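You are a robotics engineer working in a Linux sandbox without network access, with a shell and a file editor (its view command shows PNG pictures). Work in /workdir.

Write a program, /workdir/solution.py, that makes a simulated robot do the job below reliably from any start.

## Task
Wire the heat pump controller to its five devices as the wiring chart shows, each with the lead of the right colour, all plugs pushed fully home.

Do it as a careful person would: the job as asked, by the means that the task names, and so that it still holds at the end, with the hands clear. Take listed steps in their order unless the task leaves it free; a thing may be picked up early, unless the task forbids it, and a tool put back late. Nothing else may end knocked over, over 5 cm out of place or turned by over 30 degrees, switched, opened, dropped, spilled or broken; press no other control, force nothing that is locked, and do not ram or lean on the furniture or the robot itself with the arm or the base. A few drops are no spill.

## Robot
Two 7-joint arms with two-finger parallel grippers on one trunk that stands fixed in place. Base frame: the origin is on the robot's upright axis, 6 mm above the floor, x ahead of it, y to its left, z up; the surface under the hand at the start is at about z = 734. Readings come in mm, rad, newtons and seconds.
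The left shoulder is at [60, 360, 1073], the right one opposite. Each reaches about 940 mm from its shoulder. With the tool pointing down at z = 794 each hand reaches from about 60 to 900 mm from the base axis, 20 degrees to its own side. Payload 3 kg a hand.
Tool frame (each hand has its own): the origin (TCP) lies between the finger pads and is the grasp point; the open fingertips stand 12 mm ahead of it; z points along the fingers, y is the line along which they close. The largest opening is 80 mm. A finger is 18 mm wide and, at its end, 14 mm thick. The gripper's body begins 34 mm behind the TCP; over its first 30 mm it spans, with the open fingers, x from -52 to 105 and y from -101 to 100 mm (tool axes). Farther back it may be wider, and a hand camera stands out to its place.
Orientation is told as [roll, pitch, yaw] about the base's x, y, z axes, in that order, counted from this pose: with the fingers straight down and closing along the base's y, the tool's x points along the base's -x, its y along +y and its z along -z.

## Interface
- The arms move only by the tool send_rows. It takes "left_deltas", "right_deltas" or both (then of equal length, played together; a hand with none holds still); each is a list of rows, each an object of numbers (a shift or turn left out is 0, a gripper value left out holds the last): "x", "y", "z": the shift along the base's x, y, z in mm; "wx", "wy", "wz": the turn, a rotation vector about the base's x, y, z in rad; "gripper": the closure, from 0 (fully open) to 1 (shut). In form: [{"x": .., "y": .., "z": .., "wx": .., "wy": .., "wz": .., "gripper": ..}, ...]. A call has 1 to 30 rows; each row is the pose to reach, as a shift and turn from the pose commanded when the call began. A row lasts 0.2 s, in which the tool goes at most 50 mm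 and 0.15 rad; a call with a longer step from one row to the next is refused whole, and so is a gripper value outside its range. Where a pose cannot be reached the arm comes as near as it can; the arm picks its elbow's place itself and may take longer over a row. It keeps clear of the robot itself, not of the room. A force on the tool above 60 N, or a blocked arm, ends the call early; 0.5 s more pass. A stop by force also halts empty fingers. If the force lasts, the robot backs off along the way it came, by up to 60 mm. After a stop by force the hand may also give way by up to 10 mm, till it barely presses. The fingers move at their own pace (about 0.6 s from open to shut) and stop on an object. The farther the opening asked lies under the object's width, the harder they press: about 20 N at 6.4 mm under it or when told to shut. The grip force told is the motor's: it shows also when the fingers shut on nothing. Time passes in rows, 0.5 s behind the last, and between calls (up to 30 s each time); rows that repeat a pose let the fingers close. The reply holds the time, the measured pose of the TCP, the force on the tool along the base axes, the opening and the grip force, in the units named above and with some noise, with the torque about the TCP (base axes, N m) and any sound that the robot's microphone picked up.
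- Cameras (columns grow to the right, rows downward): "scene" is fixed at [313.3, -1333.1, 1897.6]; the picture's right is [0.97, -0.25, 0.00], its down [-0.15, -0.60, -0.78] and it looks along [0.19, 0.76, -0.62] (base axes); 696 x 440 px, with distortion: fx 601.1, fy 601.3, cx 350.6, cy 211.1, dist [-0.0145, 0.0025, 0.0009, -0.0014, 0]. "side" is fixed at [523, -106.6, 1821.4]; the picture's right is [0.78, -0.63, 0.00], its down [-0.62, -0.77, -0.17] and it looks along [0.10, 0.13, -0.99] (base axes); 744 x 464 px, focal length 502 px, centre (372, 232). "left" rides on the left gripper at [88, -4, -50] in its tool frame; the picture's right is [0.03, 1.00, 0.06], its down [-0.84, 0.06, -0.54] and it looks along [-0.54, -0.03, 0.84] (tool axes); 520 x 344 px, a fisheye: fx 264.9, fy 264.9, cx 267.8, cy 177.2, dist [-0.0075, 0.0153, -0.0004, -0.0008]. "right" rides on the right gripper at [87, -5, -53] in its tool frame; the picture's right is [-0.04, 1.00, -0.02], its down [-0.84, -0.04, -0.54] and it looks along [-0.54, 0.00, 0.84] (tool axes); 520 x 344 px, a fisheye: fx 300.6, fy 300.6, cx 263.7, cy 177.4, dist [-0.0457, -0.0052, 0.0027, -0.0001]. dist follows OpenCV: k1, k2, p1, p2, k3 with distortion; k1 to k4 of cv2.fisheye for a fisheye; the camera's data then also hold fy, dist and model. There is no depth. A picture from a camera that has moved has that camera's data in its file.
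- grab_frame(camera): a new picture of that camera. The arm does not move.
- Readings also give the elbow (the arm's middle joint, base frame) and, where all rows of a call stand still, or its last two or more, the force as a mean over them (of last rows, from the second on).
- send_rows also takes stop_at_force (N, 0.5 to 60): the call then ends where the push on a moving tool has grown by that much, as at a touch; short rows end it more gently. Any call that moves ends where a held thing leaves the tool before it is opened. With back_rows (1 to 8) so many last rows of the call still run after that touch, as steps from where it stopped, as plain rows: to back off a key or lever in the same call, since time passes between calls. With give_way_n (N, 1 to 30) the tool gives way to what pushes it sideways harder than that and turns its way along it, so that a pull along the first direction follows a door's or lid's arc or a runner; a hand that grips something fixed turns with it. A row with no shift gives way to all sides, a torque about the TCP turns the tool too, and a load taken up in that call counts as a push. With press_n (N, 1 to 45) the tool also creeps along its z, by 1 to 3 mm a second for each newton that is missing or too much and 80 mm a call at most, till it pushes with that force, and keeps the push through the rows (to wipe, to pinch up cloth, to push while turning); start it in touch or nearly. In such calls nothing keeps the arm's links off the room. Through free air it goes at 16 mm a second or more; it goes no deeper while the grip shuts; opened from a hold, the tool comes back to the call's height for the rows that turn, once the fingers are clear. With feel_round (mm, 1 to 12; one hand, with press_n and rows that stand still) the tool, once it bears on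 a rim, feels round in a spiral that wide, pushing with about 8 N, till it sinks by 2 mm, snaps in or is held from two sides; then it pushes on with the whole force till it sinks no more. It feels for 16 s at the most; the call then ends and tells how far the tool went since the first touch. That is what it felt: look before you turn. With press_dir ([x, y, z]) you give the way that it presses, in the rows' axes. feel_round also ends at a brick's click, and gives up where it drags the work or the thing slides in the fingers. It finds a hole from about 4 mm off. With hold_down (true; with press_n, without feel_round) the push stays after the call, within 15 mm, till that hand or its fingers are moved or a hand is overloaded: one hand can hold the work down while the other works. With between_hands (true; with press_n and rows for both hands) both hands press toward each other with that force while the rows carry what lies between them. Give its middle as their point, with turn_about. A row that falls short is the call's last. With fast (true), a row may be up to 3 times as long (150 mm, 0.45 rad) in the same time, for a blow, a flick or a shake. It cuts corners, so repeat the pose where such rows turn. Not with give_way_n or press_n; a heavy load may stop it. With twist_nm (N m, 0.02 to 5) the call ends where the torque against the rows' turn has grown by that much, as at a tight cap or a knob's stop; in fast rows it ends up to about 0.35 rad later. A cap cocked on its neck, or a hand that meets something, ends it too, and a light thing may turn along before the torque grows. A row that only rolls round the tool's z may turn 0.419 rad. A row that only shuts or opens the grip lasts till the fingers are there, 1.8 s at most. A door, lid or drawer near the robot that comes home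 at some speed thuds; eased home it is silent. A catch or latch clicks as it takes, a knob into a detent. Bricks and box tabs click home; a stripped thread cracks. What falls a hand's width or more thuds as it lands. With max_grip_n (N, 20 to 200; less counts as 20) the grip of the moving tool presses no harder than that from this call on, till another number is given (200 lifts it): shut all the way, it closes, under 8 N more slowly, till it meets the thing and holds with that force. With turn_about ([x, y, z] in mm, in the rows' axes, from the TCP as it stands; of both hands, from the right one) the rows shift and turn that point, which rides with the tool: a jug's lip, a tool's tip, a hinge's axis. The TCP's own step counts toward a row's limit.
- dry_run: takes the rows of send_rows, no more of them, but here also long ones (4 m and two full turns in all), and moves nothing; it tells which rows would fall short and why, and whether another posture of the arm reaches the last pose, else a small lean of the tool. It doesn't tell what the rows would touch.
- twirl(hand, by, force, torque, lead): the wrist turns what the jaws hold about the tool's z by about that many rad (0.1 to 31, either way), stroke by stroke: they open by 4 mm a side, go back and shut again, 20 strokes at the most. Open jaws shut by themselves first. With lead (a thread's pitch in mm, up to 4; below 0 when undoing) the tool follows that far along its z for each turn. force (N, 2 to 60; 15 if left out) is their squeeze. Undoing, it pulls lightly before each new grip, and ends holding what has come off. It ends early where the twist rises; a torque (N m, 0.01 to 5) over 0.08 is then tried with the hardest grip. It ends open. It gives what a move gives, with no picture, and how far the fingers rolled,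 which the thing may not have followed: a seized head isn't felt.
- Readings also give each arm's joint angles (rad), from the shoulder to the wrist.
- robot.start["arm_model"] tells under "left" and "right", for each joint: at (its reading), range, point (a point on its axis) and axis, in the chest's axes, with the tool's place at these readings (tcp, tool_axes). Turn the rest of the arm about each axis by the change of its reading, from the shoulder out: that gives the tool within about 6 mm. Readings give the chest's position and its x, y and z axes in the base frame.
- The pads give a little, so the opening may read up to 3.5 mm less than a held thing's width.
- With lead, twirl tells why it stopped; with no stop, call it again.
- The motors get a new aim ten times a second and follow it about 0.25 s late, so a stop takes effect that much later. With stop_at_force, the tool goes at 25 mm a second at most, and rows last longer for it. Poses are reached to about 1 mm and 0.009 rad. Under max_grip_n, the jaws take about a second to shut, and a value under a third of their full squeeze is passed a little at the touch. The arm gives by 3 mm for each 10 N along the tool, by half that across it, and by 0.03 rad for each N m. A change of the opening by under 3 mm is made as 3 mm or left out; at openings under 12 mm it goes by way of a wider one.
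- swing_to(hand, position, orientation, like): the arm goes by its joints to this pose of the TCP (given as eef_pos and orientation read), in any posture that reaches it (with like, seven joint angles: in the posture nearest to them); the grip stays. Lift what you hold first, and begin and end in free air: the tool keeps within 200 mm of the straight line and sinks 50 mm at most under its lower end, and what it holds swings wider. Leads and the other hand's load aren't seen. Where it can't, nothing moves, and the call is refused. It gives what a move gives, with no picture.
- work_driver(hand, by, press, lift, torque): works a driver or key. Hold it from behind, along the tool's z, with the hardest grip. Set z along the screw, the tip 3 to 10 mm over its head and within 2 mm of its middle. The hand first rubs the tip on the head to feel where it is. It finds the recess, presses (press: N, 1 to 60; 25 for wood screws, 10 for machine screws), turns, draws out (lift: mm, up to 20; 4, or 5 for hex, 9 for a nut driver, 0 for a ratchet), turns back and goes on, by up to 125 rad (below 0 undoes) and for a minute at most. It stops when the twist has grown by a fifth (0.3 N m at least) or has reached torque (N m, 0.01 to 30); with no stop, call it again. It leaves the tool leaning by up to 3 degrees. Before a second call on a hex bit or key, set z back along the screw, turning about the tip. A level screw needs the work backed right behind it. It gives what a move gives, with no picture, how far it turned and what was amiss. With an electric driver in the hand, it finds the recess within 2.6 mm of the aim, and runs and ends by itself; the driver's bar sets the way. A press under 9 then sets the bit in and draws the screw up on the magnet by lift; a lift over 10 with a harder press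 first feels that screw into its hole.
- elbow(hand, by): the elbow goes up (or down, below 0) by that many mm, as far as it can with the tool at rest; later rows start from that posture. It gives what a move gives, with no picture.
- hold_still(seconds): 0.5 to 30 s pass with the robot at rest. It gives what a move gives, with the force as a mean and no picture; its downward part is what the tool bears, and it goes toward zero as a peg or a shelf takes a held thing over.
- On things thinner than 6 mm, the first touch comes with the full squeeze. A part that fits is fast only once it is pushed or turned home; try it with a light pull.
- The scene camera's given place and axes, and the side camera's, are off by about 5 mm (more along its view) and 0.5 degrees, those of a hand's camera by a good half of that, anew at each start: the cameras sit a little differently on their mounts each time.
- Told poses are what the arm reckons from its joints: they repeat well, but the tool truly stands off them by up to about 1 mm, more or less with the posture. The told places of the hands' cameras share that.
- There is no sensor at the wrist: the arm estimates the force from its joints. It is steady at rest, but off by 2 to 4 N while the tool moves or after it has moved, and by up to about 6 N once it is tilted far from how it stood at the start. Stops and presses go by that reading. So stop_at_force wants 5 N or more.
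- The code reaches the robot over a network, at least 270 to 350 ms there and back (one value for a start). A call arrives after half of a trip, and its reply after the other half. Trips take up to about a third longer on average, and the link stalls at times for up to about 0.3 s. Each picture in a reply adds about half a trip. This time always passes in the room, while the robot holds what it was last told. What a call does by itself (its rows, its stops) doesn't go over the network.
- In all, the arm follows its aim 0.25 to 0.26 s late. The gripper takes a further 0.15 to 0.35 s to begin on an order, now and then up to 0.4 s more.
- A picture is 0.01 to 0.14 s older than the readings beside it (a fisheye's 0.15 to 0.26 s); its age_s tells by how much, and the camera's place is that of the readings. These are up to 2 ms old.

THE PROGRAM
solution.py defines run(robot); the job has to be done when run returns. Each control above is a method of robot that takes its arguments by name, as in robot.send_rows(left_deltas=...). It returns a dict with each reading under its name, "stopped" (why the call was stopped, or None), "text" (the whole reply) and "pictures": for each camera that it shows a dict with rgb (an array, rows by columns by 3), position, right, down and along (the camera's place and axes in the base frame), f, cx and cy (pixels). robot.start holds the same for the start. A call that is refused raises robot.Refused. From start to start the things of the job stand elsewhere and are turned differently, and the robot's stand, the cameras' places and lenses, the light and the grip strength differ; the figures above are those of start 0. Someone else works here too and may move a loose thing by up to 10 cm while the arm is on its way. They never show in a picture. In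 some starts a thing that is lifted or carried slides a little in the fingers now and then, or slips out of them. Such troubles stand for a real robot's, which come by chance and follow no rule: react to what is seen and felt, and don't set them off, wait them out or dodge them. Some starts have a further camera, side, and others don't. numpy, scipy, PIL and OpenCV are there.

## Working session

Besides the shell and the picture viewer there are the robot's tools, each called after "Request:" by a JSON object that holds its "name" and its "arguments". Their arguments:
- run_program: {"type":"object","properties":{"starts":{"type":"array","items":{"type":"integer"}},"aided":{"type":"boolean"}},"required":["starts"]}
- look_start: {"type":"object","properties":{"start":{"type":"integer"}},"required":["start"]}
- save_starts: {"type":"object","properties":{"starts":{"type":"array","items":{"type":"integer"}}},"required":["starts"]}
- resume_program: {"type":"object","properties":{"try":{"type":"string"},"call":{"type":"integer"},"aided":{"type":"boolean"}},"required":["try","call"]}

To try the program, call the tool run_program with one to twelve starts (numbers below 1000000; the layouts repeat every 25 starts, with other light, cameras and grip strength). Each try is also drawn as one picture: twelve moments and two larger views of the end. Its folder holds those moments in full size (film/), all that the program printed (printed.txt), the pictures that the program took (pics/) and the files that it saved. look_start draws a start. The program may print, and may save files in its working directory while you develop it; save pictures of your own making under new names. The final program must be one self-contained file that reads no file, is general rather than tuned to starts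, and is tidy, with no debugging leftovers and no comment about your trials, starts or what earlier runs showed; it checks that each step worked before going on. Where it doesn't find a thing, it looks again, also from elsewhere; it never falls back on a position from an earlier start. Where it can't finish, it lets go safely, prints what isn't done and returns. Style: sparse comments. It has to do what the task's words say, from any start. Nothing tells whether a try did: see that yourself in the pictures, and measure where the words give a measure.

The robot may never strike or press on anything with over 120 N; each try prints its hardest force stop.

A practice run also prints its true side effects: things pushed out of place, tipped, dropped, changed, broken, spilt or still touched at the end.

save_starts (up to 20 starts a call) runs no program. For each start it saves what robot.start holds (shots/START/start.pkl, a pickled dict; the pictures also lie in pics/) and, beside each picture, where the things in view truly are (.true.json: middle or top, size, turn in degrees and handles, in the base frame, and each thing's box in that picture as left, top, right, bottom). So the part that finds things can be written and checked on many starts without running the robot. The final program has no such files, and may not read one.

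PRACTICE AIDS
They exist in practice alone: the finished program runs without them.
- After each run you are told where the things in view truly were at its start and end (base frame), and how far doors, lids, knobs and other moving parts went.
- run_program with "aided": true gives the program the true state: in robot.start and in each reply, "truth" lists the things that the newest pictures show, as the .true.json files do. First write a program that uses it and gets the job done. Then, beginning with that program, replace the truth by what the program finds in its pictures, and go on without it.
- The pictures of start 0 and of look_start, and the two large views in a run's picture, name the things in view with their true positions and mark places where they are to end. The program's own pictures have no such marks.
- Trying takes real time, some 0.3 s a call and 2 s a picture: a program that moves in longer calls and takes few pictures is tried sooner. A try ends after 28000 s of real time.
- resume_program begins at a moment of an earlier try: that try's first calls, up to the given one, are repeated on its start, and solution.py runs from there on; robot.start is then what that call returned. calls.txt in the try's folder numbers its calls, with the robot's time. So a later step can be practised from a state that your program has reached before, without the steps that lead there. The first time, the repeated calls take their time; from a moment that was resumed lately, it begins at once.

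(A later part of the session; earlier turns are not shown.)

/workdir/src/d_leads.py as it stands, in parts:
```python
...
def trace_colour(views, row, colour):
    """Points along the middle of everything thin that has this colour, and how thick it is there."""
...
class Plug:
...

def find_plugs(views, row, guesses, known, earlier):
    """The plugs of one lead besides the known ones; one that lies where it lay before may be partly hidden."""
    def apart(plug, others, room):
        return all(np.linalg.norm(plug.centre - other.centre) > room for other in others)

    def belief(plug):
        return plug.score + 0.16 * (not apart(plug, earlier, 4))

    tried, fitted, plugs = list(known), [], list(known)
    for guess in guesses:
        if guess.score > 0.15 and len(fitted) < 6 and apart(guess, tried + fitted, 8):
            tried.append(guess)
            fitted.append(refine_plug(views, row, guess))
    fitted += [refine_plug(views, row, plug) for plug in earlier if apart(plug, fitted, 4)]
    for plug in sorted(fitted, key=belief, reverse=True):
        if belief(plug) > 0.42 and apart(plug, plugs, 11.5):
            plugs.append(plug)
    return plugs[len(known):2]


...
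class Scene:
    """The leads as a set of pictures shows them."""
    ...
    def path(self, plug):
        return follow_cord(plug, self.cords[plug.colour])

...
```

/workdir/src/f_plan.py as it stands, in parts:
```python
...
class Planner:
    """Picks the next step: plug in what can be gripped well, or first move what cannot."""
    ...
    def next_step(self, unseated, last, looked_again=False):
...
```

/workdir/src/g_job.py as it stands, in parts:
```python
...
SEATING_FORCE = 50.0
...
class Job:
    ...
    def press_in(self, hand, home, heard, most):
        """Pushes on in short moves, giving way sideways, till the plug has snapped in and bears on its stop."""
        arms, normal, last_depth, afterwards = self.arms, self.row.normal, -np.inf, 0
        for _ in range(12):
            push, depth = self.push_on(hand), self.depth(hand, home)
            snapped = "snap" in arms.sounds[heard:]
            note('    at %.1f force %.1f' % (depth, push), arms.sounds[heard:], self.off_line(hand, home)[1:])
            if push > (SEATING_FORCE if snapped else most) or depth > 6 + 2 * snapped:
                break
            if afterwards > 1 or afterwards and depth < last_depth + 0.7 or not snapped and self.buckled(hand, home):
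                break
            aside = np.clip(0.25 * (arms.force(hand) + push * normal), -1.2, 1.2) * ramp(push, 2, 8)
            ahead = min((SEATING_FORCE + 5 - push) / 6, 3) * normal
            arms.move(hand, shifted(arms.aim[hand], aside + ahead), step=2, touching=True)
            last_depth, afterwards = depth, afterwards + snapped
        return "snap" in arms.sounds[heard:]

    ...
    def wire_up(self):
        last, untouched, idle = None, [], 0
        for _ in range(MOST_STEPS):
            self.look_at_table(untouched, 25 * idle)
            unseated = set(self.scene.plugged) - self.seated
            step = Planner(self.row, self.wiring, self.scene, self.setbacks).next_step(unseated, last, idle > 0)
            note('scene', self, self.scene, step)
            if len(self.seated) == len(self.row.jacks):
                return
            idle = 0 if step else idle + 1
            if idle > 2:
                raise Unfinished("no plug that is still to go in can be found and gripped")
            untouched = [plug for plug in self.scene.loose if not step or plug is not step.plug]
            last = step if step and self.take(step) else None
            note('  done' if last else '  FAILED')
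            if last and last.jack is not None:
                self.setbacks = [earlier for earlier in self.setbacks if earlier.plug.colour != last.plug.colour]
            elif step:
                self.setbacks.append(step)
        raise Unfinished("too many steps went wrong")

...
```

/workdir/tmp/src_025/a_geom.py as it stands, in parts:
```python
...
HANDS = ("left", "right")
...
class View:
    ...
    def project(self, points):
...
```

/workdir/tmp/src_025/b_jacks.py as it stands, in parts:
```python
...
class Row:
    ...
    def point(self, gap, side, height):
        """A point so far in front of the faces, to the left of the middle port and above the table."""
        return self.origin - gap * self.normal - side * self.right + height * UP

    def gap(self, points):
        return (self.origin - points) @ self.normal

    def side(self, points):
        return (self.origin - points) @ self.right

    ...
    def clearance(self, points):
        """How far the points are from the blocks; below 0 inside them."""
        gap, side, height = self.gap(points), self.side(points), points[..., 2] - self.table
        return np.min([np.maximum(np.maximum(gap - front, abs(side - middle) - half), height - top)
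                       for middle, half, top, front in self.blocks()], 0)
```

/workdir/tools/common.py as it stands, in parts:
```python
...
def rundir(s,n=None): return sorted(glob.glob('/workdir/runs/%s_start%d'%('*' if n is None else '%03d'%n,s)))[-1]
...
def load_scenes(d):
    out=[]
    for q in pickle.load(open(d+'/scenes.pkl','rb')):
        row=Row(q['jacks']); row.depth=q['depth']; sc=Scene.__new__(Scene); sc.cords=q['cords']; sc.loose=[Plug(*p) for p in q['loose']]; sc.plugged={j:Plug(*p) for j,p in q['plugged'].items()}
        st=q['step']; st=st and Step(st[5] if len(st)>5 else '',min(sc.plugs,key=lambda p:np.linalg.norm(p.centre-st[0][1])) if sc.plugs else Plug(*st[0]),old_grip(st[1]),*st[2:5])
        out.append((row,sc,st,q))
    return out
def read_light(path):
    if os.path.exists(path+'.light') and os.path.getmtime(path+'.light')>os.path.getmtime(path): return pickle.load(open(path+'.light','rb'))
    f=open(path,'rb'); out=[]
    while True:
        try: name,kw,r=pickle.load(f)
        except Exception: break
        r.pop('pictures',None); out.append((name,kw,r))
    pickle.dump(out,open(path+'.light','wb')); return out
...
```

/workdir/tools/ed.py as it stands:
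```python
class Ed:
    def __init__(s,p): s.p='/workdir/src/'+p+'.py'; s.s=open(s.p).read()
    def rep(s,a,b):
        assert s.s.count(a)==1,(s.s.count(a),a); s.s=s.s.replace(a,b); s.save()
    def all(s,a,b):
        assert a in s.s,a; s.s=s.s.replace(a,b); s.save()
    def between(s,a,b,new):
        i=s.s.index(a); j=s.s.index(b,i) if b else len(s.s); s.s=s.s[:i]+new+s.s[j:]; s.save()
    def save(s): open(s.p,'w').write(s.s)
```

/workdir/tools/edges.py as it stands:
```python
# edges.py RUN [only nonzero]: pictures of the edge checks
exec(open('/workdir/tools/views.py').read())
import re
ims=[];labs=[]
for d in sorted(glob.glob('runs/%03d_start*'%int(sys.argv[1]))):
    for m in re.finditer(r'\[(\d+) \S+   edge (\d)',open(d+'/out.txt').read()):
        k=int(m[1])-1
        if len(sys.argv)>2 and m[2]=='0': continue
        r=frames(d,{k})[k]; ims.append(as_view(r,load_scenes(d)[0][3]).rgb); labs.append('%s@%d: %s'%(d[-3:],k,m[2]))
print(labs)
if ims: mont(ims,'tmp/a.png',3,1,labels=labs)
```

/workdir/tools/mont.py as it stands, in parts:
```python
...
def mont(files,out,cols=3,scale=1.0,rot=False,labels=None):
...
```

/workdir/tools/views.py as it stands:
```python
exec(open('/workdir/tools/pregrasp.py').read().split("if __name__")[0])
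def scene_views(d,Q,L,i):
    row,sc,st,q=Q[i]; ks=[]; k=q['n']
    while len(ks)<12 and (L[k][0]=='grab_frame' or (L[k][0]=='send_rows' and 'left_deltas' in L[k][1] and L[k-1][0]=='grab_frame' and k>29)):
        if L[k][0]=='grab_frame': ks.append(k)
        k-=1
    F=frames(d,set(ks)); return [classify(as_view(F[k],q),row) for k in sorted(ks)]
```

View /workdir/tmp/a.png

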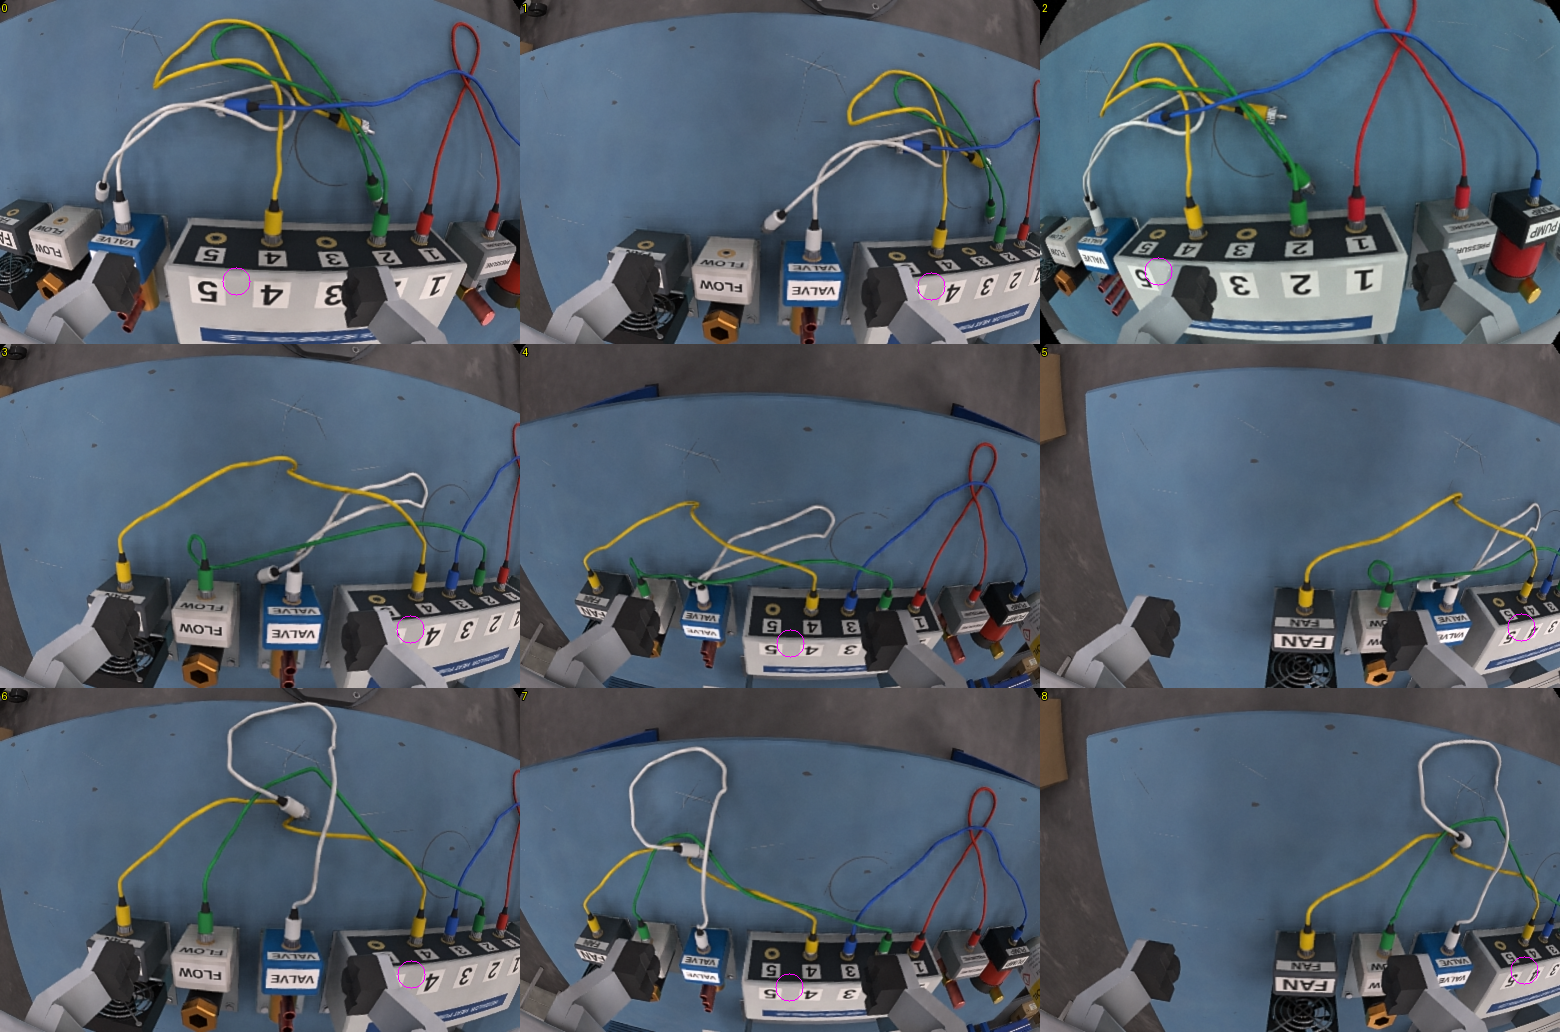

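```bash
cd /workdir && cat > tools/showplug.py <<'E'
# showplug.py RUN:S:k:colour ... : three views of the loose plugs of that colour
exec(open('/workdir/tools/views.py').read())
ims=[];labs=[]
for a in sys.argv[1:]:
    n,s,i,c=a.split(':'); d=rundir(int(s),int(n)); Q=load_scenes(d); L=read_light(d+'/log.pkl'); i=int(i)
    row,sc,st,q=Q[i]; V=scene_views(d,Q,L,i); P=[p for p in sc.loose if p.colour[0]==c]
    for v in sorted(V,key=lambda v:np.linalg.norm(v.pos-P[0].centre))[:3]:
        im=v.rgb.copy()
        for p in P: cv2.circle(im,tuple(np.int32(v.project(p.centre))),14,(255,0,255),1)
        ims.append(im); labs.append(a)
mont(ims,'/workdir/tmp/a.png',3,1,labels=labs)
E
python3 tools/showplug.py 25:129:11:w 25:129:15:w 25:125:7:b
cat > tmp/p3.py <<'E'
exec(open('/workdir/tools/common.py').read())
n=0
for d in sorted(glob.glob('/workdir/runs/0*')):
    if int(d.split('/')[-1][:3])<14 or not os.path.exists(d+'/scenes.pkl') or d.endswith('025_start135'): continue
    o=[]
    for i,(r,sc,st,q) in enumerate(load_scenes(d)):
        for p in sc.loose:
            n+=1
            c=r.clearance(p.centre[None])[0]; h=p.centre[2]-r.table
            if len(sc.path(p))<3: o.append('%d%s(%d,%d,%d s%.2f)'%(i,p.colour[0],r.gap(p.centre),r.side(p.centre),h,p.score))
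    if o: print(d[-12:],*o)
print(n)
E
python3 tmp/p3.py; tools/brief.sh 25 125 129 | cut -c1-150
```

```text
s/014_start0 8w(50,-176,7 s0.65) 9w(49,-175,6 s0.51) 10w(47,-163,7 s0.50) 11w(48,-163,7 s0.58)
/014_start17 12g(51,210,6 s0.76)
/014_start19 4g(174,186,20 s0.57) 5g(174,186,20 s0.57) 7g(173,187,18 s0.57) 10g(139,53,11 s0.98)
/014_start21 16b(119,93,11 s0.94)
s/014_start7 1w(245,-253,6 s0.84) 6g(157,160,7 s0.76) 13g(157,160,8 s0.65)
/015_start49 18w(8,-90,39 s0.46)
/016_start67 6b(114,-87,8 s0.51)
018_start100 4g(132,164,8 s0.79)
018_start101 15w(142,85,16 s0.91)
018_start102 9w(95,-256,6 s0.59) 10w(95,-256,7 s0.57) 11w(94,-258,5 s0.57) 12w(95,-257,6 s0.59)
018_start107 0w(235,-257,6 s0.84)
018_start120 7y(108,-154,7 s0.63) 8y(108,-154,7 s0.63) 9y(108,-154,8 s0.64) 10y(108,-155,8 s0.64) 11y(108,-154,9 s0.64) 12y(107,-154,6 s0.46) 13y(108,-155,7 s0.49) 14y(109,-155,9 s0.55)
020_start110 14w(79,-187,15 s0.81)
025_start125 4b(7,-154,7 s0.71) 5b(7,-154,7 s0.71) 7b(-7,-168,31 s0.53) 8w(-10,-71,90 s0.79) 9w(-13,-73,85 s0.79) 10w(-12,-64,87 s0.77) 11w(-12,-62,87 s0.77) 12w(-10,-64,88 s0.77) 13w(-12,-62,87 s0.78) 14y(-16,-143,6 s0.40) 14w(-11,-64,87 s0.76)
025_start128 7g(183,138,7 s0.50)
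025_start129 12w(6,-101,11 s0.60) 13w(7,-104,10 s0.62) 14w(8,-107,10 s0.63) 15w(6,-90,12 s0.58) 16w(6,-90,11 s0.59)
025_start131 12b(139,-35,6 s0.78)
5883
== runs/025_start125
0 @38 0+10 y(222,-97,6,-122) R plug 9 c1.4/1.4 o41 w13.0 n6 0.1:36
1 @68 1+9 w(215,-245,6,95) R plug 6 c0.7/0.7 o24 w12.7 n7 1.5:41
2 @99 2+8 r(74,79,7,-58) L plug 1 c0.8/0.8 o33 w12.7 n8 1.4:45
3 @130 3+7 g(199,132,6,-49) L plug 3 c0.8/0.8 o24 w12.7 n7 0.7:39
4 @161 4+6 r(40,136,8,-24) L plug 2 c1.1/1.1 o33 w12.7 n7 0.1:38
5 @191 5+5 b(18,-189,7,48) R lay_ L98 c0.2/3.4 o13 w1.7
6 @214 5+5 b(70,-102,8,73) R lay_ L44 c3.4/5.4 o51 w1.7
7 @237 5+5 b(142,-70,7,126) R plug 4 c1.2/1.2 o24 w12.7 n7 1.0:43
8 @286 6+3 b(-4,-152,12,-19) R lay_ L146 c0.0/4.7 o13 w1.7
9 @306 6+4 b(78,-5,6,45) L plug 0 c2.7/2.7 o33e40 w12.7 <missed> n6 -1.8:36
10 @338 7+3 g(96,214,7,31) L lay_ L38 c1.4/3.6 o25e23 w1.7
11 @358 7+3 g(85,-23,8,-49) R plug 8 c1.4/1.4 o33 w12.9 n6 0.0:36 <regrip> n2 0.5:8
12 @392 8+2 w(19,-96,44,0) R haul L296 c-0.2/6.9 o25 w1.8
13 @413 8+2 w(19,-96,44,0) R haul L308 c-0.1/6.9 o25 w2.0 <stopped> <FAILED> <thud>
14 @434 8+2 <FAILED>
15 @443 8+2 w(123,-402,8,-39) R plug 7 c0.2/0.2 o24 w13.4 n6 0.6:36
16 @473 9+1 y(-16,-144,8,19) R lay_ L146 c1.1/6.3 o25e23 w1.6
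17 @493 9+1 y(168,-165,8,88) R lay_ L62 c-0.1/2.1 o25 w2.3
18 @513 9+1 y(133,-32,8,79) R plug 5 c0.5/0.5 o24 w13.0 n7 3.1:35
19 @543 10+0
== runs/025_start129
0 @38 0+10 y(214,-100,7,-143) R plug 9 c1.1/2.7 o33 w12.5 n6 1.4:35
1 @69 1+9 g(211,194,6,-75) L plug 3 c1.7/1.7 o24e42 w12.4 n7 2.6:37
2 @99 2+8 w(192,-286,7,133) R plug 7 c1.0/1.0 o28 w12.4 n5 0.4:25
3 @129 3+7 r(50,-7,7,-151) R lay_ L0 c0.7/2.8 o28 w12.5
4 @152 3+7 r(142,-36,9,-155) L lay_ L62 c1.4/4.3 o25 w2.0
5 @175 3+7 r(132,-45,7,-101) L plug 1 c0.7/0.7 o28 w12.5 n8 2.3:47
6 @207 4+6 r(163,108,6,-79) L plug 2 c0.4/0.4 o24 w12.5 n6 2.4:32
7 @236 5+5 b(115,-154,7,92) R lay_ L44 c1.6/4.3 o33e38 w1.1
8 @277 5+4 b(115,-24,9,59) R plug 4 c2.6/2.6 o24 w12.4 n6 1.6:34
9 @306 6+4 b(32,-116,7,5) R lay_ L32 c0.6/3.0 o25 w2.1
10 @326 6+4 b(137,82,8,57) L plug 0 c0.4/0.4 o24 w13.1 n6 -0.1:37
11 @355 7+3 y(120,16,13,92) R plug 5 c3.5/3.5 o33 w12.8 n5 -3.6:37 <regrip> n7 1.0:44
12 @392 8+2 g(152,209,6,61) L lay_ L110 c0.1/3.3 o13 w1.5
13 @412 8+2 g(136,153,9,54) L lay_ L74 c0.1/2.7 o33 w1.1
14 @432 8+2 g(119,107,6,20) R plug 8 c2.5/2.5 o24 w12.4 <stopped> n6 2.7:32
15 @462 9+1 <FAILED>
16 @471 9+1 w(19,-190,43,0) R draw 7 c0.4/0.4 o24 w12.5 <pop> n5 1.3:24
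17 @503 9+1 w(161,-177,8,-108) R plug 6 c0.9/0.9 o33 w12.9 n6 -0.0:38
18 @532 10+0
```

View /workdir/tmp/a.png

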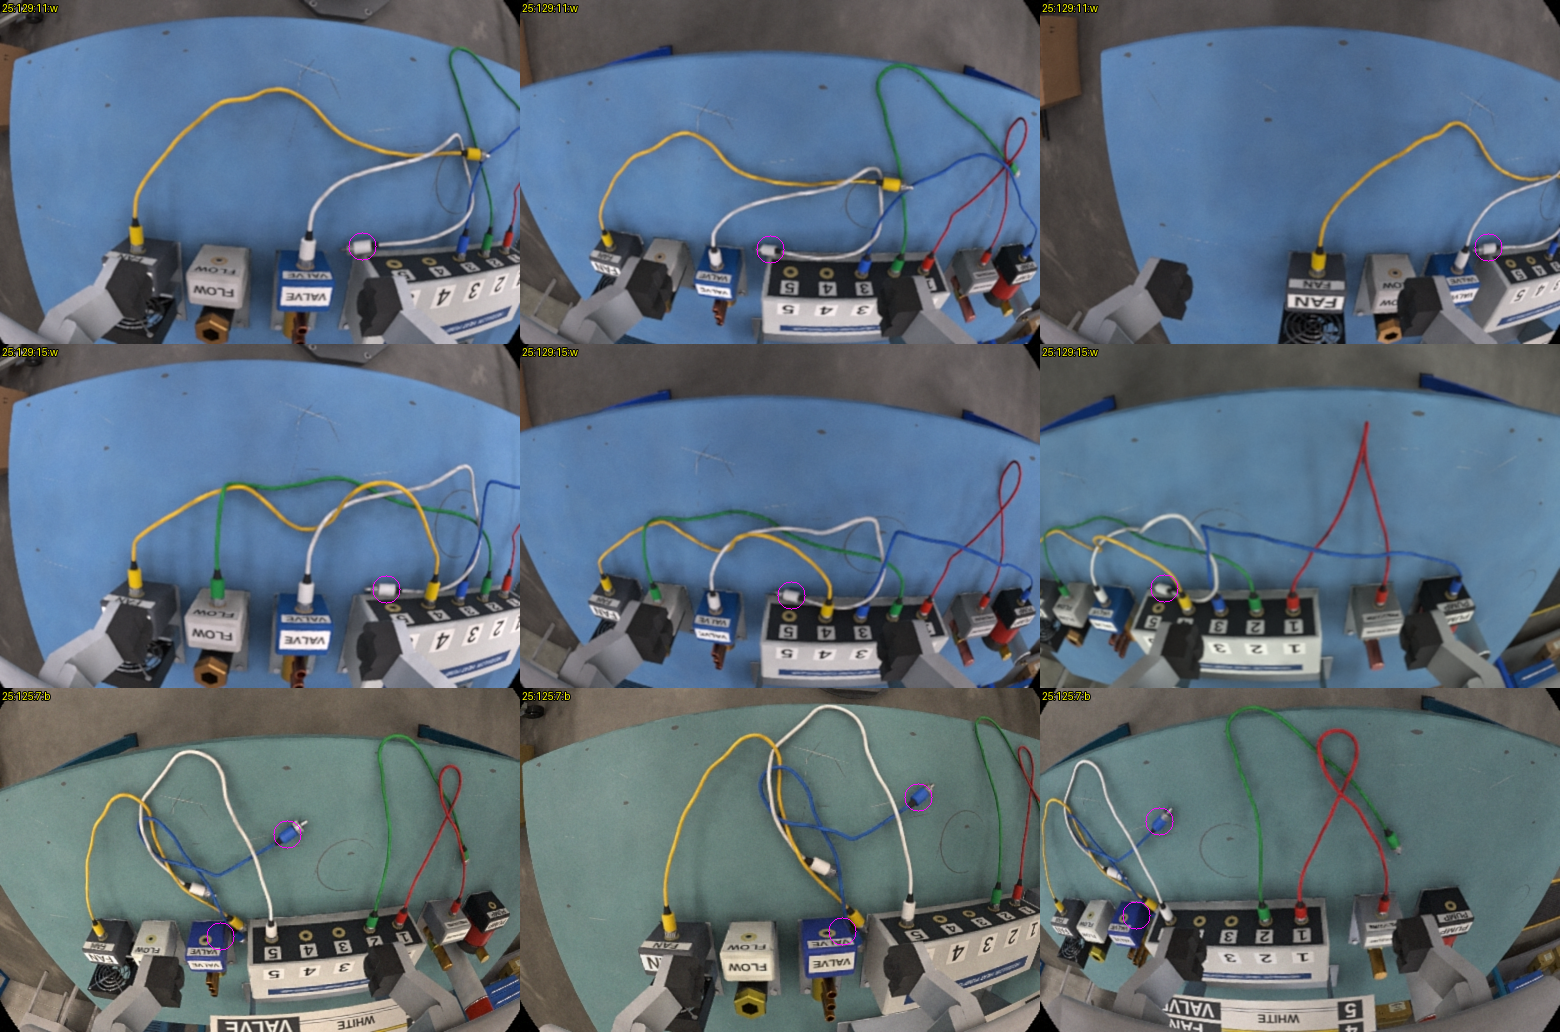

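```bash
cd /workdir && grep -n -E "stopped" runs/025_start135/out.txt | cut -c1-260; awk '/STEP 30 /,/STEP 31 /' runs/025_start135/out.txt | grep -v jackfit | cut -c1-200;  awk '/STEP 45 /,/STEP 47 /' runs/025_start135/out.txt | grep -v jackfit | cut -c1-200
```

```text
338:      [426] ['stopped in row 6 (left hand): the force on the tool changed by as much as was asked; the commanded pose now li']
355:      [447] ['stopped in row 7 (right hand): the force on the tool changed by as much as was asked; the commanded pose now l']
596:      [759] ['stopped in row 9 (right hand): the force on the tool changed by as much as was asked; the commanded pose now l']
597:      [761] ['stopped in row 4 (right hand): the force on the tool changed by as much as was asked; the commanded pose now l']
669:      [842] ['stopped in row 1 (right hand): the force on the tool passed its limit at 72 N (the readings are from after the']
670:      [843] ['stopped in row 4 (right hand): the held thing left the tool; the commanded pose is now the measured one']
811:      [992] ['stopped in row 14 (right hand): the force on the tool changed by as much as was asked; the commanded pose now ']
945:      [1141] ['stopped in row 8 (right hand): the force on the tool changed by as much as was asked; the commanded pose now l']
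979:      [1189] ['stopped in row 8 (right hand): the force on the tool changed by as much as was asked; the commanded pose now l']
[825 165s] STEP 30 t=2031 in 9 loose 1 green at gap 22 side -275 h 45 hd 0 rise 0.00 right push_home 8 cost 0.0/0.0 open 20 lean 0.18
[828 165s]   down [ 0.19 -0.54  0.21  0.    0.    0.  ] [ 1.  -0.4  2.4] 19.9
[829 165s]   gripped 5.9
[829 165s]     at -3.8 force -1.4 [] [-0.74  0.21]
[830 165s]     at -3.7 force 8.9 [] [-0.54 -0.19]
[831 165s]     at -3.4 force 15.2 [] [-0.54 -0.59]
[832 165s]     at -3.1 force 24.8 [] [-0.55 -0.99]
[833 165s]     at -3.0 force 30.6 [] [-0.55 -1.09]
[834 165s]     at -2.9 force 40.6 [] [-0.45 -0.99]
[835 165s]     at -3.2 force 46.5 [] [-0.04 -1.19]
[836 165s]     at -3.1 force 49.5 [] [ 0.15 -1.09]
[837 165s]     at -3.0 force 48.8 [] [ 0.35 -0.79]
[838 165s]     at -2.6 force 49.4 [] [ 0.35 -0.39]
[839 165s]     at -2.6 force 48.7 [] [ 0.35 -0.09]
[840 165s]     at -2.7 force 47.1 [] [0.35 0.21]
      [842] ['stopped in row 1 (right hand): the force on the tool passed its limit at 72 N (the readings are from after the']
      [843] ['stopped in row 4 (right hand): the held thing left the tool; the commanded pose is now the measured one']
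[845 165s]   done
[854 166s] options 
[854 166s] STEP 31 t=2081 in 9 loose 1
[1125 186s] STEP 45 t=2723 in 9 loose 1 white at gap 20 side -190 h 45 hd 0 rise 0.00 right draw_out 7 cost 0.4/0.4 open 24 lean 0.18
[1127 186s]   straightened left [0.141, -0.356, -0.412, 2.501, -0.169, 0.974, -0.147] None
[1128 186s]   pre-grasp score 1.11 [1. 0. 0.]
[1130 186s]   down [ 0.23  0.1   0.27  0.    0.   -0.  ] [-1.7  0.6  2.2] 24.8
[1131 186s]   gripped 13.6
      [1132] ['heard: pop']
[1139 186s] inhand 0.45 [-1.15  0.16  0.16] 0.2 [-1.5  1.7  1.3]
      [1141] ['stopped in row 8 (right hand): the force on the tool changed by as much as was asked; the commanded pose now l']
[1144 186s]   edge 0 2 [1, 2, 2]
[1148 186s]   FAILED
[1157 187s] options wP1.9/1.7
[1157 187s] STEP 46 t=2818 in 8 loose 2 white at gap 121 side -190 h 28 hd -22 rise 0.00 right plug_in 7 cost 1.9/1.9 open 28 lean 0.18
[1159 187s]   pre-grasp score 1.1 [-2.  0.  0.]
[1161 187s]   down [-0.05  0.45  0.63  0.    0.    0.  ] [-0.9  0.   3.7] 28.7
[1162 187s]   gripped 13.6
[1166 188s] inhand 0.55 [-0.47 -0.01 -2.62] -7.2 [-2.2 -0.4  0.5]
[1168 188s]     at -6.5 force 11.3 [] [ 0.69 -1.03]
[1169 188s]     at -6.4 force 18.1 [] [ 0.89 -1.03]
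[1170 188s]     at -6.3 force 28.2 [] [ 0.89 -0.83]
[1171 188s]     at -6.3 force 37.1 [] [ 0.89 -0.73]
[1173 188s] inhand 0.53 [-1.82 -0.12 -2.2 ] -8.2 [0.6 0.5 1.3]
[1175 188s]     at -6.4 force 10.2 [] [ 0.19 -1.23]
[1176 188s]     at -6.3 force 17.5 [] [ 0.29 -1.23]
[1177 188s]     at -6.2 force 27.8 [] [ 0.19 -1.03]
[1178 188s]     at -6.1 force 36.9 [] [ 0.29 -0.93]
[1180 188s] inhand 0.52 [-2.02 -0.34 -1.75] -8.9 [-0.7  0.9  1.1]
[1182 188s]     at -6.2 force 10.6 [] [ 0.79 -0.93]
[1183 188s]     at -6.2 force 19.7 [] [ 0.89 -0.93]
[1184 188s]     at -6.1 force 29.0 [] [ 0.99 -0.83]
[1185 188s]     at -6.1 force 35.0 [] [ 0.99 -0.73]
[1186 188s]     at -6.0 force 44.7 [] [ 0.99 -0.53]
      [1189] ['stopped in row 8 (right hand): the force on the tool changed by as much as was asked; the commanded pose now l']
[1192 188s]   edge 0 2 [2, 2, 2]
[1196 188s]   FAILED
[1205 189s] options wL74:2.9/2.8
[1205 189s] STEP 47 t=2914 in 8 loose 2 white at gap 125 side -188 h 29 hd -21 rise 0.00 right lay_down L74 cost -0.0/2.9 open 25 lean 0.00
```

```bash
cd /workdir && python3 tools/edges.py 25 1 | tail -20; grep -c "edge" runs/025_*/out.txt; grep -h "  edge 1" runs/025_*/out.txt; grep -h -c "out of reach" runs/025_*/out.txt
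```

```text
['135@640: 1']
runs/025_start124/out.txt:2
runs/025_start125/out.txt:2
runs/025_start126/out.txt:2
runs/025_start127/out.txt:1
runs/025_start128/out.txt:3
runs/025_start129/out.txt:3
runs/025_start130/out.txt:3
runs/025_start131/out.txt:1
runs/025_start132/out.txt:2
runs/025_start133/out.txt:5
runs/025_start134/out.txt:1
runs/025_start135/out.txt:8
[641 153s]   edge 1 2 [1, 1, 1]
0
0
0
0
0
0
3
0
0
0
0
0
```

```bash
cd /workdir && cat > tmp/p4.py <<'E'
exec(open('/workdir/tools/common.py').read())
d=rundir(135,25); L=read_light(d+'/log.pkl')
for k in range(834,845):
    n,kw,r=L[k]; print(k,{a:round(b,2) for a,b in kw['right_deltas'][-1].items() if a in 'xyz'},r['right_eef_pos'],r['right_wrist_force'],r['right_grip_width'],r['right_gripper_force'],r['stopped'])
E
python3 tmp/p4.py; grep -B3 -A3 "out of reach" runs/025_start130/out.txt | cut -c1-250; awk '/STEP 22 /,/STEP 23 /' runs/025_start135/out.txt | grep -v jackfit | cut -c1-200; cat tools/edges.py
```

```text
834 {'x': 3.0, 'y': -0.38, 'z': 1.15} [739.7, -269.3, 780.5] [-40.6, -1.2, 6.5] 5.9 26.8 None
835 {'x': 2.4, 'y': -0.15, 'z': 1.2} [739.4, -268.9, 780.3] [-46.5, -1.1, 6.5] 5.9 27.5 None
836 {'x': 1.42, 'y': -0.12, 'z': 1.2} [739.5, -268.7, 780.4] [-49.5, -0.5, 6.1] 5.9 27.0 None
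837 {'x': 0.92, 'y': 0.03, 'z': 1.2} [739.6, -268.5, 780.7] [-48.8, 0.5, 5.7] 5.9 27.3 None
838 {'x': 1.03, 'y': 0.28, 'z': 1.2} [740.0, -268.5, 781.1] [-49.4, 0.7, 4.9] 5.9 27.2 None
839 {'x': 0.93, 'y': 0.33, 'z': 1.2} [740.0, -268.5, 781.4] [-48.7, 0.6, 4.2] 5.9 27.4 None
840 {'x': 1.05, 'y': 0.3, 'z': 1.05} [739.9, -268.5, 781.7] [-47.1, 0.1, 3.4] 5.9 27.0 None
841 {'x': 1.32, 'y': 0.18, 'z': 0.85} [740.0, -268.5, 782.0] [-47.0, -0.1, 3.2] 5.9 27.3 None
842 {'x': 0.0, 'y': 0.0, 'z': 0.0} [745.2, -268.2, 783.7] [-2.5, -0.3, 0.2] 14.0 5.5 stopped in row 1 (right hand): the force on the tool passed its limit at 72 N (the readings are from after the stop); the commanded pose is now the measured one
843 {'x': -8.0, 'y': -0.09, 'z': 60.09} [739.6, -268.0, 836.0] [0.2, 1.4, 0.4] 11.5 0.0 stopped in row 4 (right hand): the held thing left the tool; the commanded pose is now the measured one
844 {'x': 0.0, 'y': 0.0, 'z': 0.0} [739.8, -267.9, 836.1] [0.2, 1.3, 0.7] 80.1 0.1 None
[380 70s] STEP 13 t=913 in 8 loose 2 blue at gap 22 side 13 h 8 hd 44 rise 0.00 right lay_down L110 cost 0.0/3.3 open 13 lean 0.00
[384 70s]   down [ 0.87  0.33  0.31  0.   -0.   -0.  ] [-2.3 -2.3 -0.6] 13.2
[385 70s]   gripped 2.2
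      [387] ['right hand out of reach, approached as far as the arm can: row 4 (row 4: the arm is stretched; short by 14.0 m']
      [388] ['right hand out of reach, approached as far as the arm can: row 1 (row 1: the arm is stretched; short by 18.0 m']
      [389] ['right hand out of reach, approached as far as the arm can: row 10 (row 10: the arm is stretched; short by 6.0 ']
[393 70s]   FAILED
[402 70s] jackfit red 2 0.88 20.1
[402 70s] jackfit red 1 0.94 20.4
[631 152s] STEP 22 t=1531 in 7 loose 3 green at gap 245 side -251 h 13 hd 45 rise 0.56 right lay_down L0 cost 2.5/6.2 open 41 lean -0.56
[633 152s]   pre-grasp score 1.05 [0. 1. 0.]
[635 152s]   down [ 0.19 -0.07 -0.04  0.   -0.    0.  ] [1.9 1.4 1.1] 40.6
[636 152s]   gripped 15.7
[641 153s]   edge 1 2 [1, 1, 1]
[648 153s]   edge 0 0 [0, 0, 0]
[652 153s]   done
[661 155s] options gP2.2/2.4 gL110:4.7/5.7 wH380:6.9/6.1
[661 155s] STEP 23 t=1643 in 7 loose 3 green at gap 119 side -242 h 8 hd 111 rise 0.00 right plug_in 3 cost 2.0/2.2 open 28e27 lean 0.34
# edges.py RUN [only nonzero]: pictures of the edge checks
exec(open('/workdir/tools/views.py').read())
import re
ims=[];labs=[]
for d in sorted(glob.glob('runs/%03d_start*'%int(sys.argv[1]))):
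    for m in re.finditer(r'\[(\d+) \S+   edge (\d)',open(d+'/out.txt').read()):
        k=int(m[1])-1
        if len(sys.argv)>2 and m[2]=='0': continue
        r=frames(d,{k})[k]; ims.append(as_view(r,load_scenes(d)[0][3]).rgb); labs.append('%s@%d: %s'%(d[-3:],k,m[2]))
print(labs)
if ims: mont(ims,'tmp/a.png',3,1,labels=labs)
```

View /workdir/tmp/a.png

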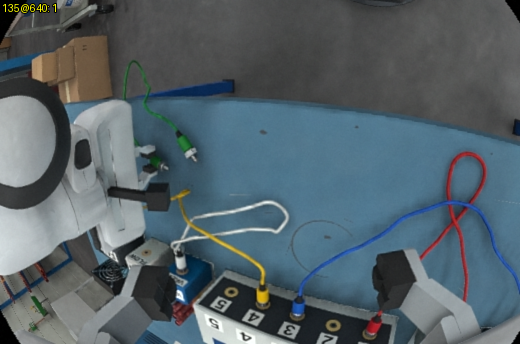

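```bash
cd /workdir && grep -B8 -A3 "passed its limit" runs/018_start120/out.txt runs/016_start66/out.txt | grep -v jackfit | cut -c1-200; cat > tmp/p5.py <<'E'
exec(open('/workdir/tools/common.py').read())
R=[]
for d in sorted(glob.glob('/workdir/runs/02[05]_*')):
    L=read_light(d+'/log.pkl'); row=load_scenes(d)[0][0]
    for k in range(2,len(L)):
        n,kw,r=L[k]
        if n!='send_rows' or L[k-1][0]!='send_rows': continue
        for h in HANDS:
            D=kw.get(h+'_deltas')
            if D and D[-1].get('gripper',1)<0.9 and L[k-1][2][h+'_gripper_force']>15:
                p=L[k-1][2]; f0=-np.array(p[h+'_wrist_force'])@row.normal
                if f0>12: R.append((f0,(np.array(r[h+'_eef_pos'])-p[h+'_eef_pos'])@row.normal,-np.array(r[h+'_wrist_force'])@row.normal,row.gap(np.array(r[h+'_eef_pos']))))
R=np.array(R); print(len(R)); print(np.percentile(R,[0,10,50,90,99,100],axis=0)); print(R[R[:,2]>6])
E
python3 tmp/p5.py
```

```text
runs/018_start120/out.txt-[396 54s] options yH308:6.9/4.8
runs/018_start120/out.txt-[396 54s] STEP 14 t=917 in 9 loose 1 yellow at gap 21 side -365 h 44 hd 0 rise 0.00 right haul_in L308 cost -0.1/6.9 open 25 lean 0.00
runs/018_start120/out.txt:      [400] ['stopped in row 6 (right hand): the force on the tool passed its limit at 60 N (the readings are from after the']
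runs/018_start120/out.txt-[400 54s]   touched early 1.4950012026521335 [-1.1 -0.2 -0.4]
runs/018_start120/out.txt-[400 54s]   down [ 0.3   0.19  1.5  -0.   -0.   -0.  ] [-1.1 -0.2 -0.4] 25.5
runs/018_start120/out.txt-[401 54s]   gripped 1.9
--
runs/016_start66/out.txt-[414 66s] options gP0.8/-3.0
runs/016_start66/out.txt-[414 66s] STEP 16 t=882 in 9 loose 1 green at gap 157 side -23 h 10 hd 92 rise -0.12 left plug_in 3 cost 0.8/0.8 open 28 lean 0.06
runs/016_start66/out.txt-[416 66s]   pre-grasp score 1.17 [0. 0. 0.]
runs/016_start66/out.txt-[418 66s]   down [-0.09  0.49  0.12  0.   -0.    0.  ] [0.2 0.1 0.2] 28.8
runs/016_start66/out.txt-[419 66s]   gripped 12.8
runs/016_start66/out.txt:      [420] ['stopped in row 13 (left hand): the force on the tool passed its limit at 65 N (the readings are from after the']
runs/016_start66/out.txt-[424 66s] inhand 0.88 [ 0.77 -0.13 -0.63] -3.4 [-1.9 -1.   0.7]
runs/016_start66/out.txt-[426 66s]     at -5.5 force 6.0 []
runs/016_start66/out.txt-[427 66s]     at -4.7 force 13.3 []
runs/016_start66/out.txt-[428 66s]     at -2.7 force 18.3 []
runs/016_start66/out.txt-      [429] ['heard: snap']
runs/016_start66/out.txt-[429 66s]     at 0.9 force 16.3 ['snap']
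runs/016_start66/out.txt-[430 66s]     at 2.1 force 21.2 ['snap']
runs/016_start66/out.txt-[431 66s]     at 2.1 force 31.0 ['snap']
runs/016_start66/out.txt-[433 66s]   done
runs/016_start66/out.txt:      [434] ['stopped in row 2 (left hand): the force on the tool passed its limit at 94 N (the readings are from after the ']
254
[[12.83 -0.3  -2.76 10.6 ]
 [17.57 -0.1  -0.78 20.25]
 [25.38  0.    0.82 22.36]
 [36.11  0.    2.14 28.42]
 [45.94  0.47  3.49 33.27]
 [51.03  5.2   3.81 38.85]]
[]
```

```bash
cd /workdir && cat > tmp/e1.py <<'E'
exec(open('/workdir/tools/ed.py').read())
e=Ed('d_leads')
e.rep('''def find_plugs(views, row, guesses, known, earlier):''','''def off_housings(row, plug):
    """A labelled housing can look like a plug; a real one is outside them, and close to them only low down."""
    return row.clearance(plug.centre) > 0.25 * (plug.centre[2] - row.table)


def find_plugs(views, row, guesses, known, earlier):''')
e.rep('''        if guess.score > 0.15 and len(fitted) < 6 and apart(guess, tried + fitted, 8):''','''        if guess.score > 0.15 and len(fitted) < 6 and apart(guess, tried + fitted, 8) and off_housings(row, guess):''')
e.rep('''        if belief(plug) > 0.42 and apart(plug, plugs, 11.5):''','''        if belief(plug) > 0.42 and apart(plug, plugs, 11.5) and off_housings(row, plug):''')
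e=Ed('g_job')
e.rep('''        arms, normal, last_depth, afterwards = self.arms, self.row.normal, -np.inf, 0''','''        arms, normal, last_depth, last_push, afterwards = self.arms, self.row.normal, -np.inf, 0.0, 0''')
e.rep('''            if afterwards > 1 or afterwards and''','''            if SEATING_FORCE - 6 < push < last_push + 1 and depth < last_depth + 0.3:
                break
            if afterwards > 1 or afterwards and''')
e.rep('''            last_depth, afterwards = depth, afterwards + snapped''','''            last_depth, last_push, afterwards = depth, push, afterwards + snapped''')
e.rep('''if not step or plug is not step.plug]''','''if step and plug is not step.plug]''')
E
python3 tmp/e1.py; cat > tools/rescene.py <<'E'
# rescene.py RUN S [a b]: present perception on logged views, differences of loose plugs
exec(open('/workdir/tools/views.py').read())
def note(*a): pass
d=rundir(int(sys.argv[2]),int(sys.argv[1])); Q=load_scenes(d); L=read_light(d+'/log.pkl')
ks=range(len(Q)) if len(sys.argv)<4 else list(map(int,sys.argv[3].split(',')))
f=lambda r,p:'%s(%d,%d,%d r%.1f s%.2f)'%(p.colour[0],r.gap(p.centre),r.side(p.centre),p.centre[2]-r.table,p.rise,p.score)
for i in ks:
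    row,sc,st,q=Q[i]; V=scene_views(d,Q,L,i)
    earlier=[p for p in Q[i-1][1].loose if Q[i-1][2] and p is not Q[i-1][2].plug] if i else []
    new=Scene(V,row,q['wiring'],earlier)
    gone=[p for p in sc.loose if all(np.linalg.norm(p.centre-o.centre)>5 for o in new.loose)]
    come=[p for p in new.loose if all(np.linalg.norm(p.centre-o.centre)>5 for o in sc.loose)]
    if gone or come:
        s=Planner(row,q['wiring'],new,[]).next_step([],None)
        print(sys.argv[2],i,'gone',*[f(row,p) for p in gone],'new',*[f(row,p) for p in come],'->',s and '%s %s %d %.1f'%(s.plug.colour,s.action,s.grip.length,s.cost),flush=True)
E
nproc; export OMP_NUM_THREADS=1; (python3 tools/rescene.py 25 135 10,14,19,22,26,27,28,29 & python3 tools/rescene.py 25 135 31,33,35,37,40,42,44,49 & python3 tools/rescene.py 25 135 51,53,55,57,59 & python3 tools/rescene.py 25 125 4,5,6,7,8,9,10,11,12,13,14,15,16 & python3 tools/rescene.py 25 129 8,9,10,11,12,13,14,15,16; wait) | sort -n -k1 -k2
```

```text
2
125 7 gone b(-7,-168,31 r-0.3 s0.53) new -> blue plug_in 0 1.2
125 8 gone w(-10,-71,90 r0.6 s0.79) new w(49,-132,6 r0.0 s0.65) -> blue lay_down 146 4.7
125 9 gone w(-13,-73,85 r0.5 s0.79) new w(74,-102,7 r0.0 s0.75) -> white lay_down 50 2.2
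125 10 gone w(-12,-64,87 r0.4 s0.77) new w(74,-102,7 r0.0 s0.77) -> white lay_down 50 2.0
125 11 gone w(-12,-62,87 r0.5 s0.77) new w(74,-102,7 r0.0 s0.76) -> white lay_down 50 2.0
125 12 gone w(-10,-64,88 r0.5 s0.77) new w(74,-102,6 r0.0 s0.77) -> white lay_down 50 4.8
125 13 gone w(-12,-62,87 r0.5 s0.78) new w(63,-109,18 r-0.6 s0.45) -> white lay_down 98 5.5
125 14 gone w(-11,-64,87 r0.5 s0.76) new -> None
135 10 gone w(-11,-76,92 r0.6 s0.73) new w(28,-226,17 r-0.5 s0.60) -> white lay_down 74 6.4
135 14 gone w(-11,-77,90 r0.5 s0.79) new w(28,-226,17 r-0.5 s0.65) -> white lay_down 74 5.7
135 19 gone w(-10,-75,92 r0.6 s0.78) new w(29,-211,20 r-0.6 s0.53) -> white lay_down 62 7.0
135 22 gone w(-11,-77,91 r0.5 s0.79) new w(18,-210,23 r-0.7 s0.49) -> green lay_down 44 4.4
135 26 gone w(-12,-75,90 r0.5 s0.81) new -> None
135 27 gone w(-12,-74,90 r0.4 s0.75) new -> white haul_in 272 8.4
135 28 gone w(-11,-74,89 r0.4 s0.77) new w(87,-231,18 r-0.6 s0.59) -> white lay_down 38 5.4
135 29 gone w(-12,-74,89 r0.4 s0.75) new w(86,-231,19 r-0.6 s0.57) -> white lay_down 38 5.0
135 31 gone w(-10,-75,92 r0.6 s0.79) new w(103,-224,10 r0.0 s0.80) -> white lay_down 0 2.8
135 33 gone w(-11,-77,91 r0.5 s0.79) new w(130,-173,7 r0.0 s0.82) -> white plug_in 0 11.0
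135 35 gone w(-10,-75,92 r0.6 s0.79) new w(133,-178,9 r0.0 s0.77) -> white lay_down 50 6.2
135 37 gone w(-10,-75,92 r0.6 s0.78) new w(131,-172,8 r0.0 s0.83) -> white lay_down 62 6.7
135 40 gone w(-10,-83,95 r0.9 s0.75) new w(16,-104,129 r0.0 s0.50) -> white plug_in 0 1.8
135 42 gone w(-10,-75,92 r0.6 s0.79) new w(139,-201,29 r-0.7 s0.75) -> white lay_down 50 1.9
135 44 gone w(-11,-76,90 r0.4 s0.76) new w(138,-201,28 r-0.7 s0.74) -> white lay_down 50 1.9
135 49 gone w(-11,-77,92 r0.5 s0.78) new w(136,-207,24 r-0.7 s0.75) -> white lay_down 50 1.9
135 51 gone w(-10,-75,92 r0.6 s0.75) new w(132,-197,18 r-0.5 s0.81) -> white plug_in 0 2.4
135 53 gone w(-11,-74,90 r0.5 s0.77) new w(133,-198,17 r-0.5 s0.84) -> white plug_in 0 2.6
135 55 gone w(-12,-75,90 r0.4 s0.79) new w(133,-197,17 r-0.5 s0.77) -> white lay_down 74 2.6
135 57 gone w(-11,-76,91 r0.5 s0.73) new w(132,-195,18 r-0.5 s0.81) -> white plug_in 0 2.6
135 59 gone w(-11,-74,90 r0.5 s0.77) new w(133,-196,17 r-0.5 s0.82) -> white lay_down 74 2.6
```

```bash
cd /workdir && cat > tmp/p2.py <<'E'
exec(open('/workdir/tools/views.py').read())
def note(*a): pass
d=rundir(135,25); Q=load_scenes(d); L=read_light(d+'/log.pkl')
ims=[]
for i in (40,):
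    row,sc,st,q=Q[i]; V=scene_views(d,Q,L,i); print(len(V))
    pts,rad=trace_colour(V,row,'white')
    for v in V:
        if abs(row.side(v.pos)+150)>260: continue
        im=v.rgb.copy(); cv2.circle(im,tuple(np.int32(v.project(row.point(16,-104,129)))),14,(255,0,255),1); ims.append(im)
for i in (10,26,59):
    row,sc,st,q=Q[i]; V=scene_views(d,Q,L,i); pts,rad=trace_colour(V,row,'white')
    m=(pts[:,2]-row.table>60)&(row.gap(pts)<25); print(i,len(V),m.sum(),(rad[m]>4.2).sum())
    v=sorted(V,key=lambda v:np.linalg.norm(v.pos-row.point(60,-150,0)))[0]; im=v.rgb.copy()
    for p,r in zip(pts,rad): cv2.circle(im,tuple(np.int32(v.project(p))),1 if r>4.2 else 0,(255,0,0) if r>4.2 else (255,0,255),-1)
    ims.append(im)
mont(ims,'/workdir/tmp/a.png',3,1)
E
python3 tmp/p2.py; awk '/STEP 39 /,/STEP 41 /' runs/025_start135/out.txt | grep -v jackfit | cut -c1-200
```

```text
12
10 12 0 0
26 6 12 0
59 6 0 0
[1005 176s] STEP 39 t=2440 in 9 loose 1 white at gap 99 side -170 h 8 hd 75 rise 0.00 right lay_down L62 cost 2.7/5.1 open 33e38 lean 0.00
[1009 176s]   down [-0.18  0.33  0.13  0.   -0.   -0.  ] [-1.5  1.5  3.1] 32.2
[1010 176s]   gripped 2.8
[1016 176s]   done
[1034 180s] options 
[1034 180s] STEP 40 t=2504 in 9 loose 1
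[1034 180s]   FAILED
      [1038] ['heard: thud']
[1043 181s] options wD0.4/1.1
[1043 181s] STEP 41 t=2518 in 9 loose 1 white at gap 20 side -190 h 45 hd 0 rise 0.00 right draw_out 7 cost 0.4/0.4 open 24 lean 0.18
```

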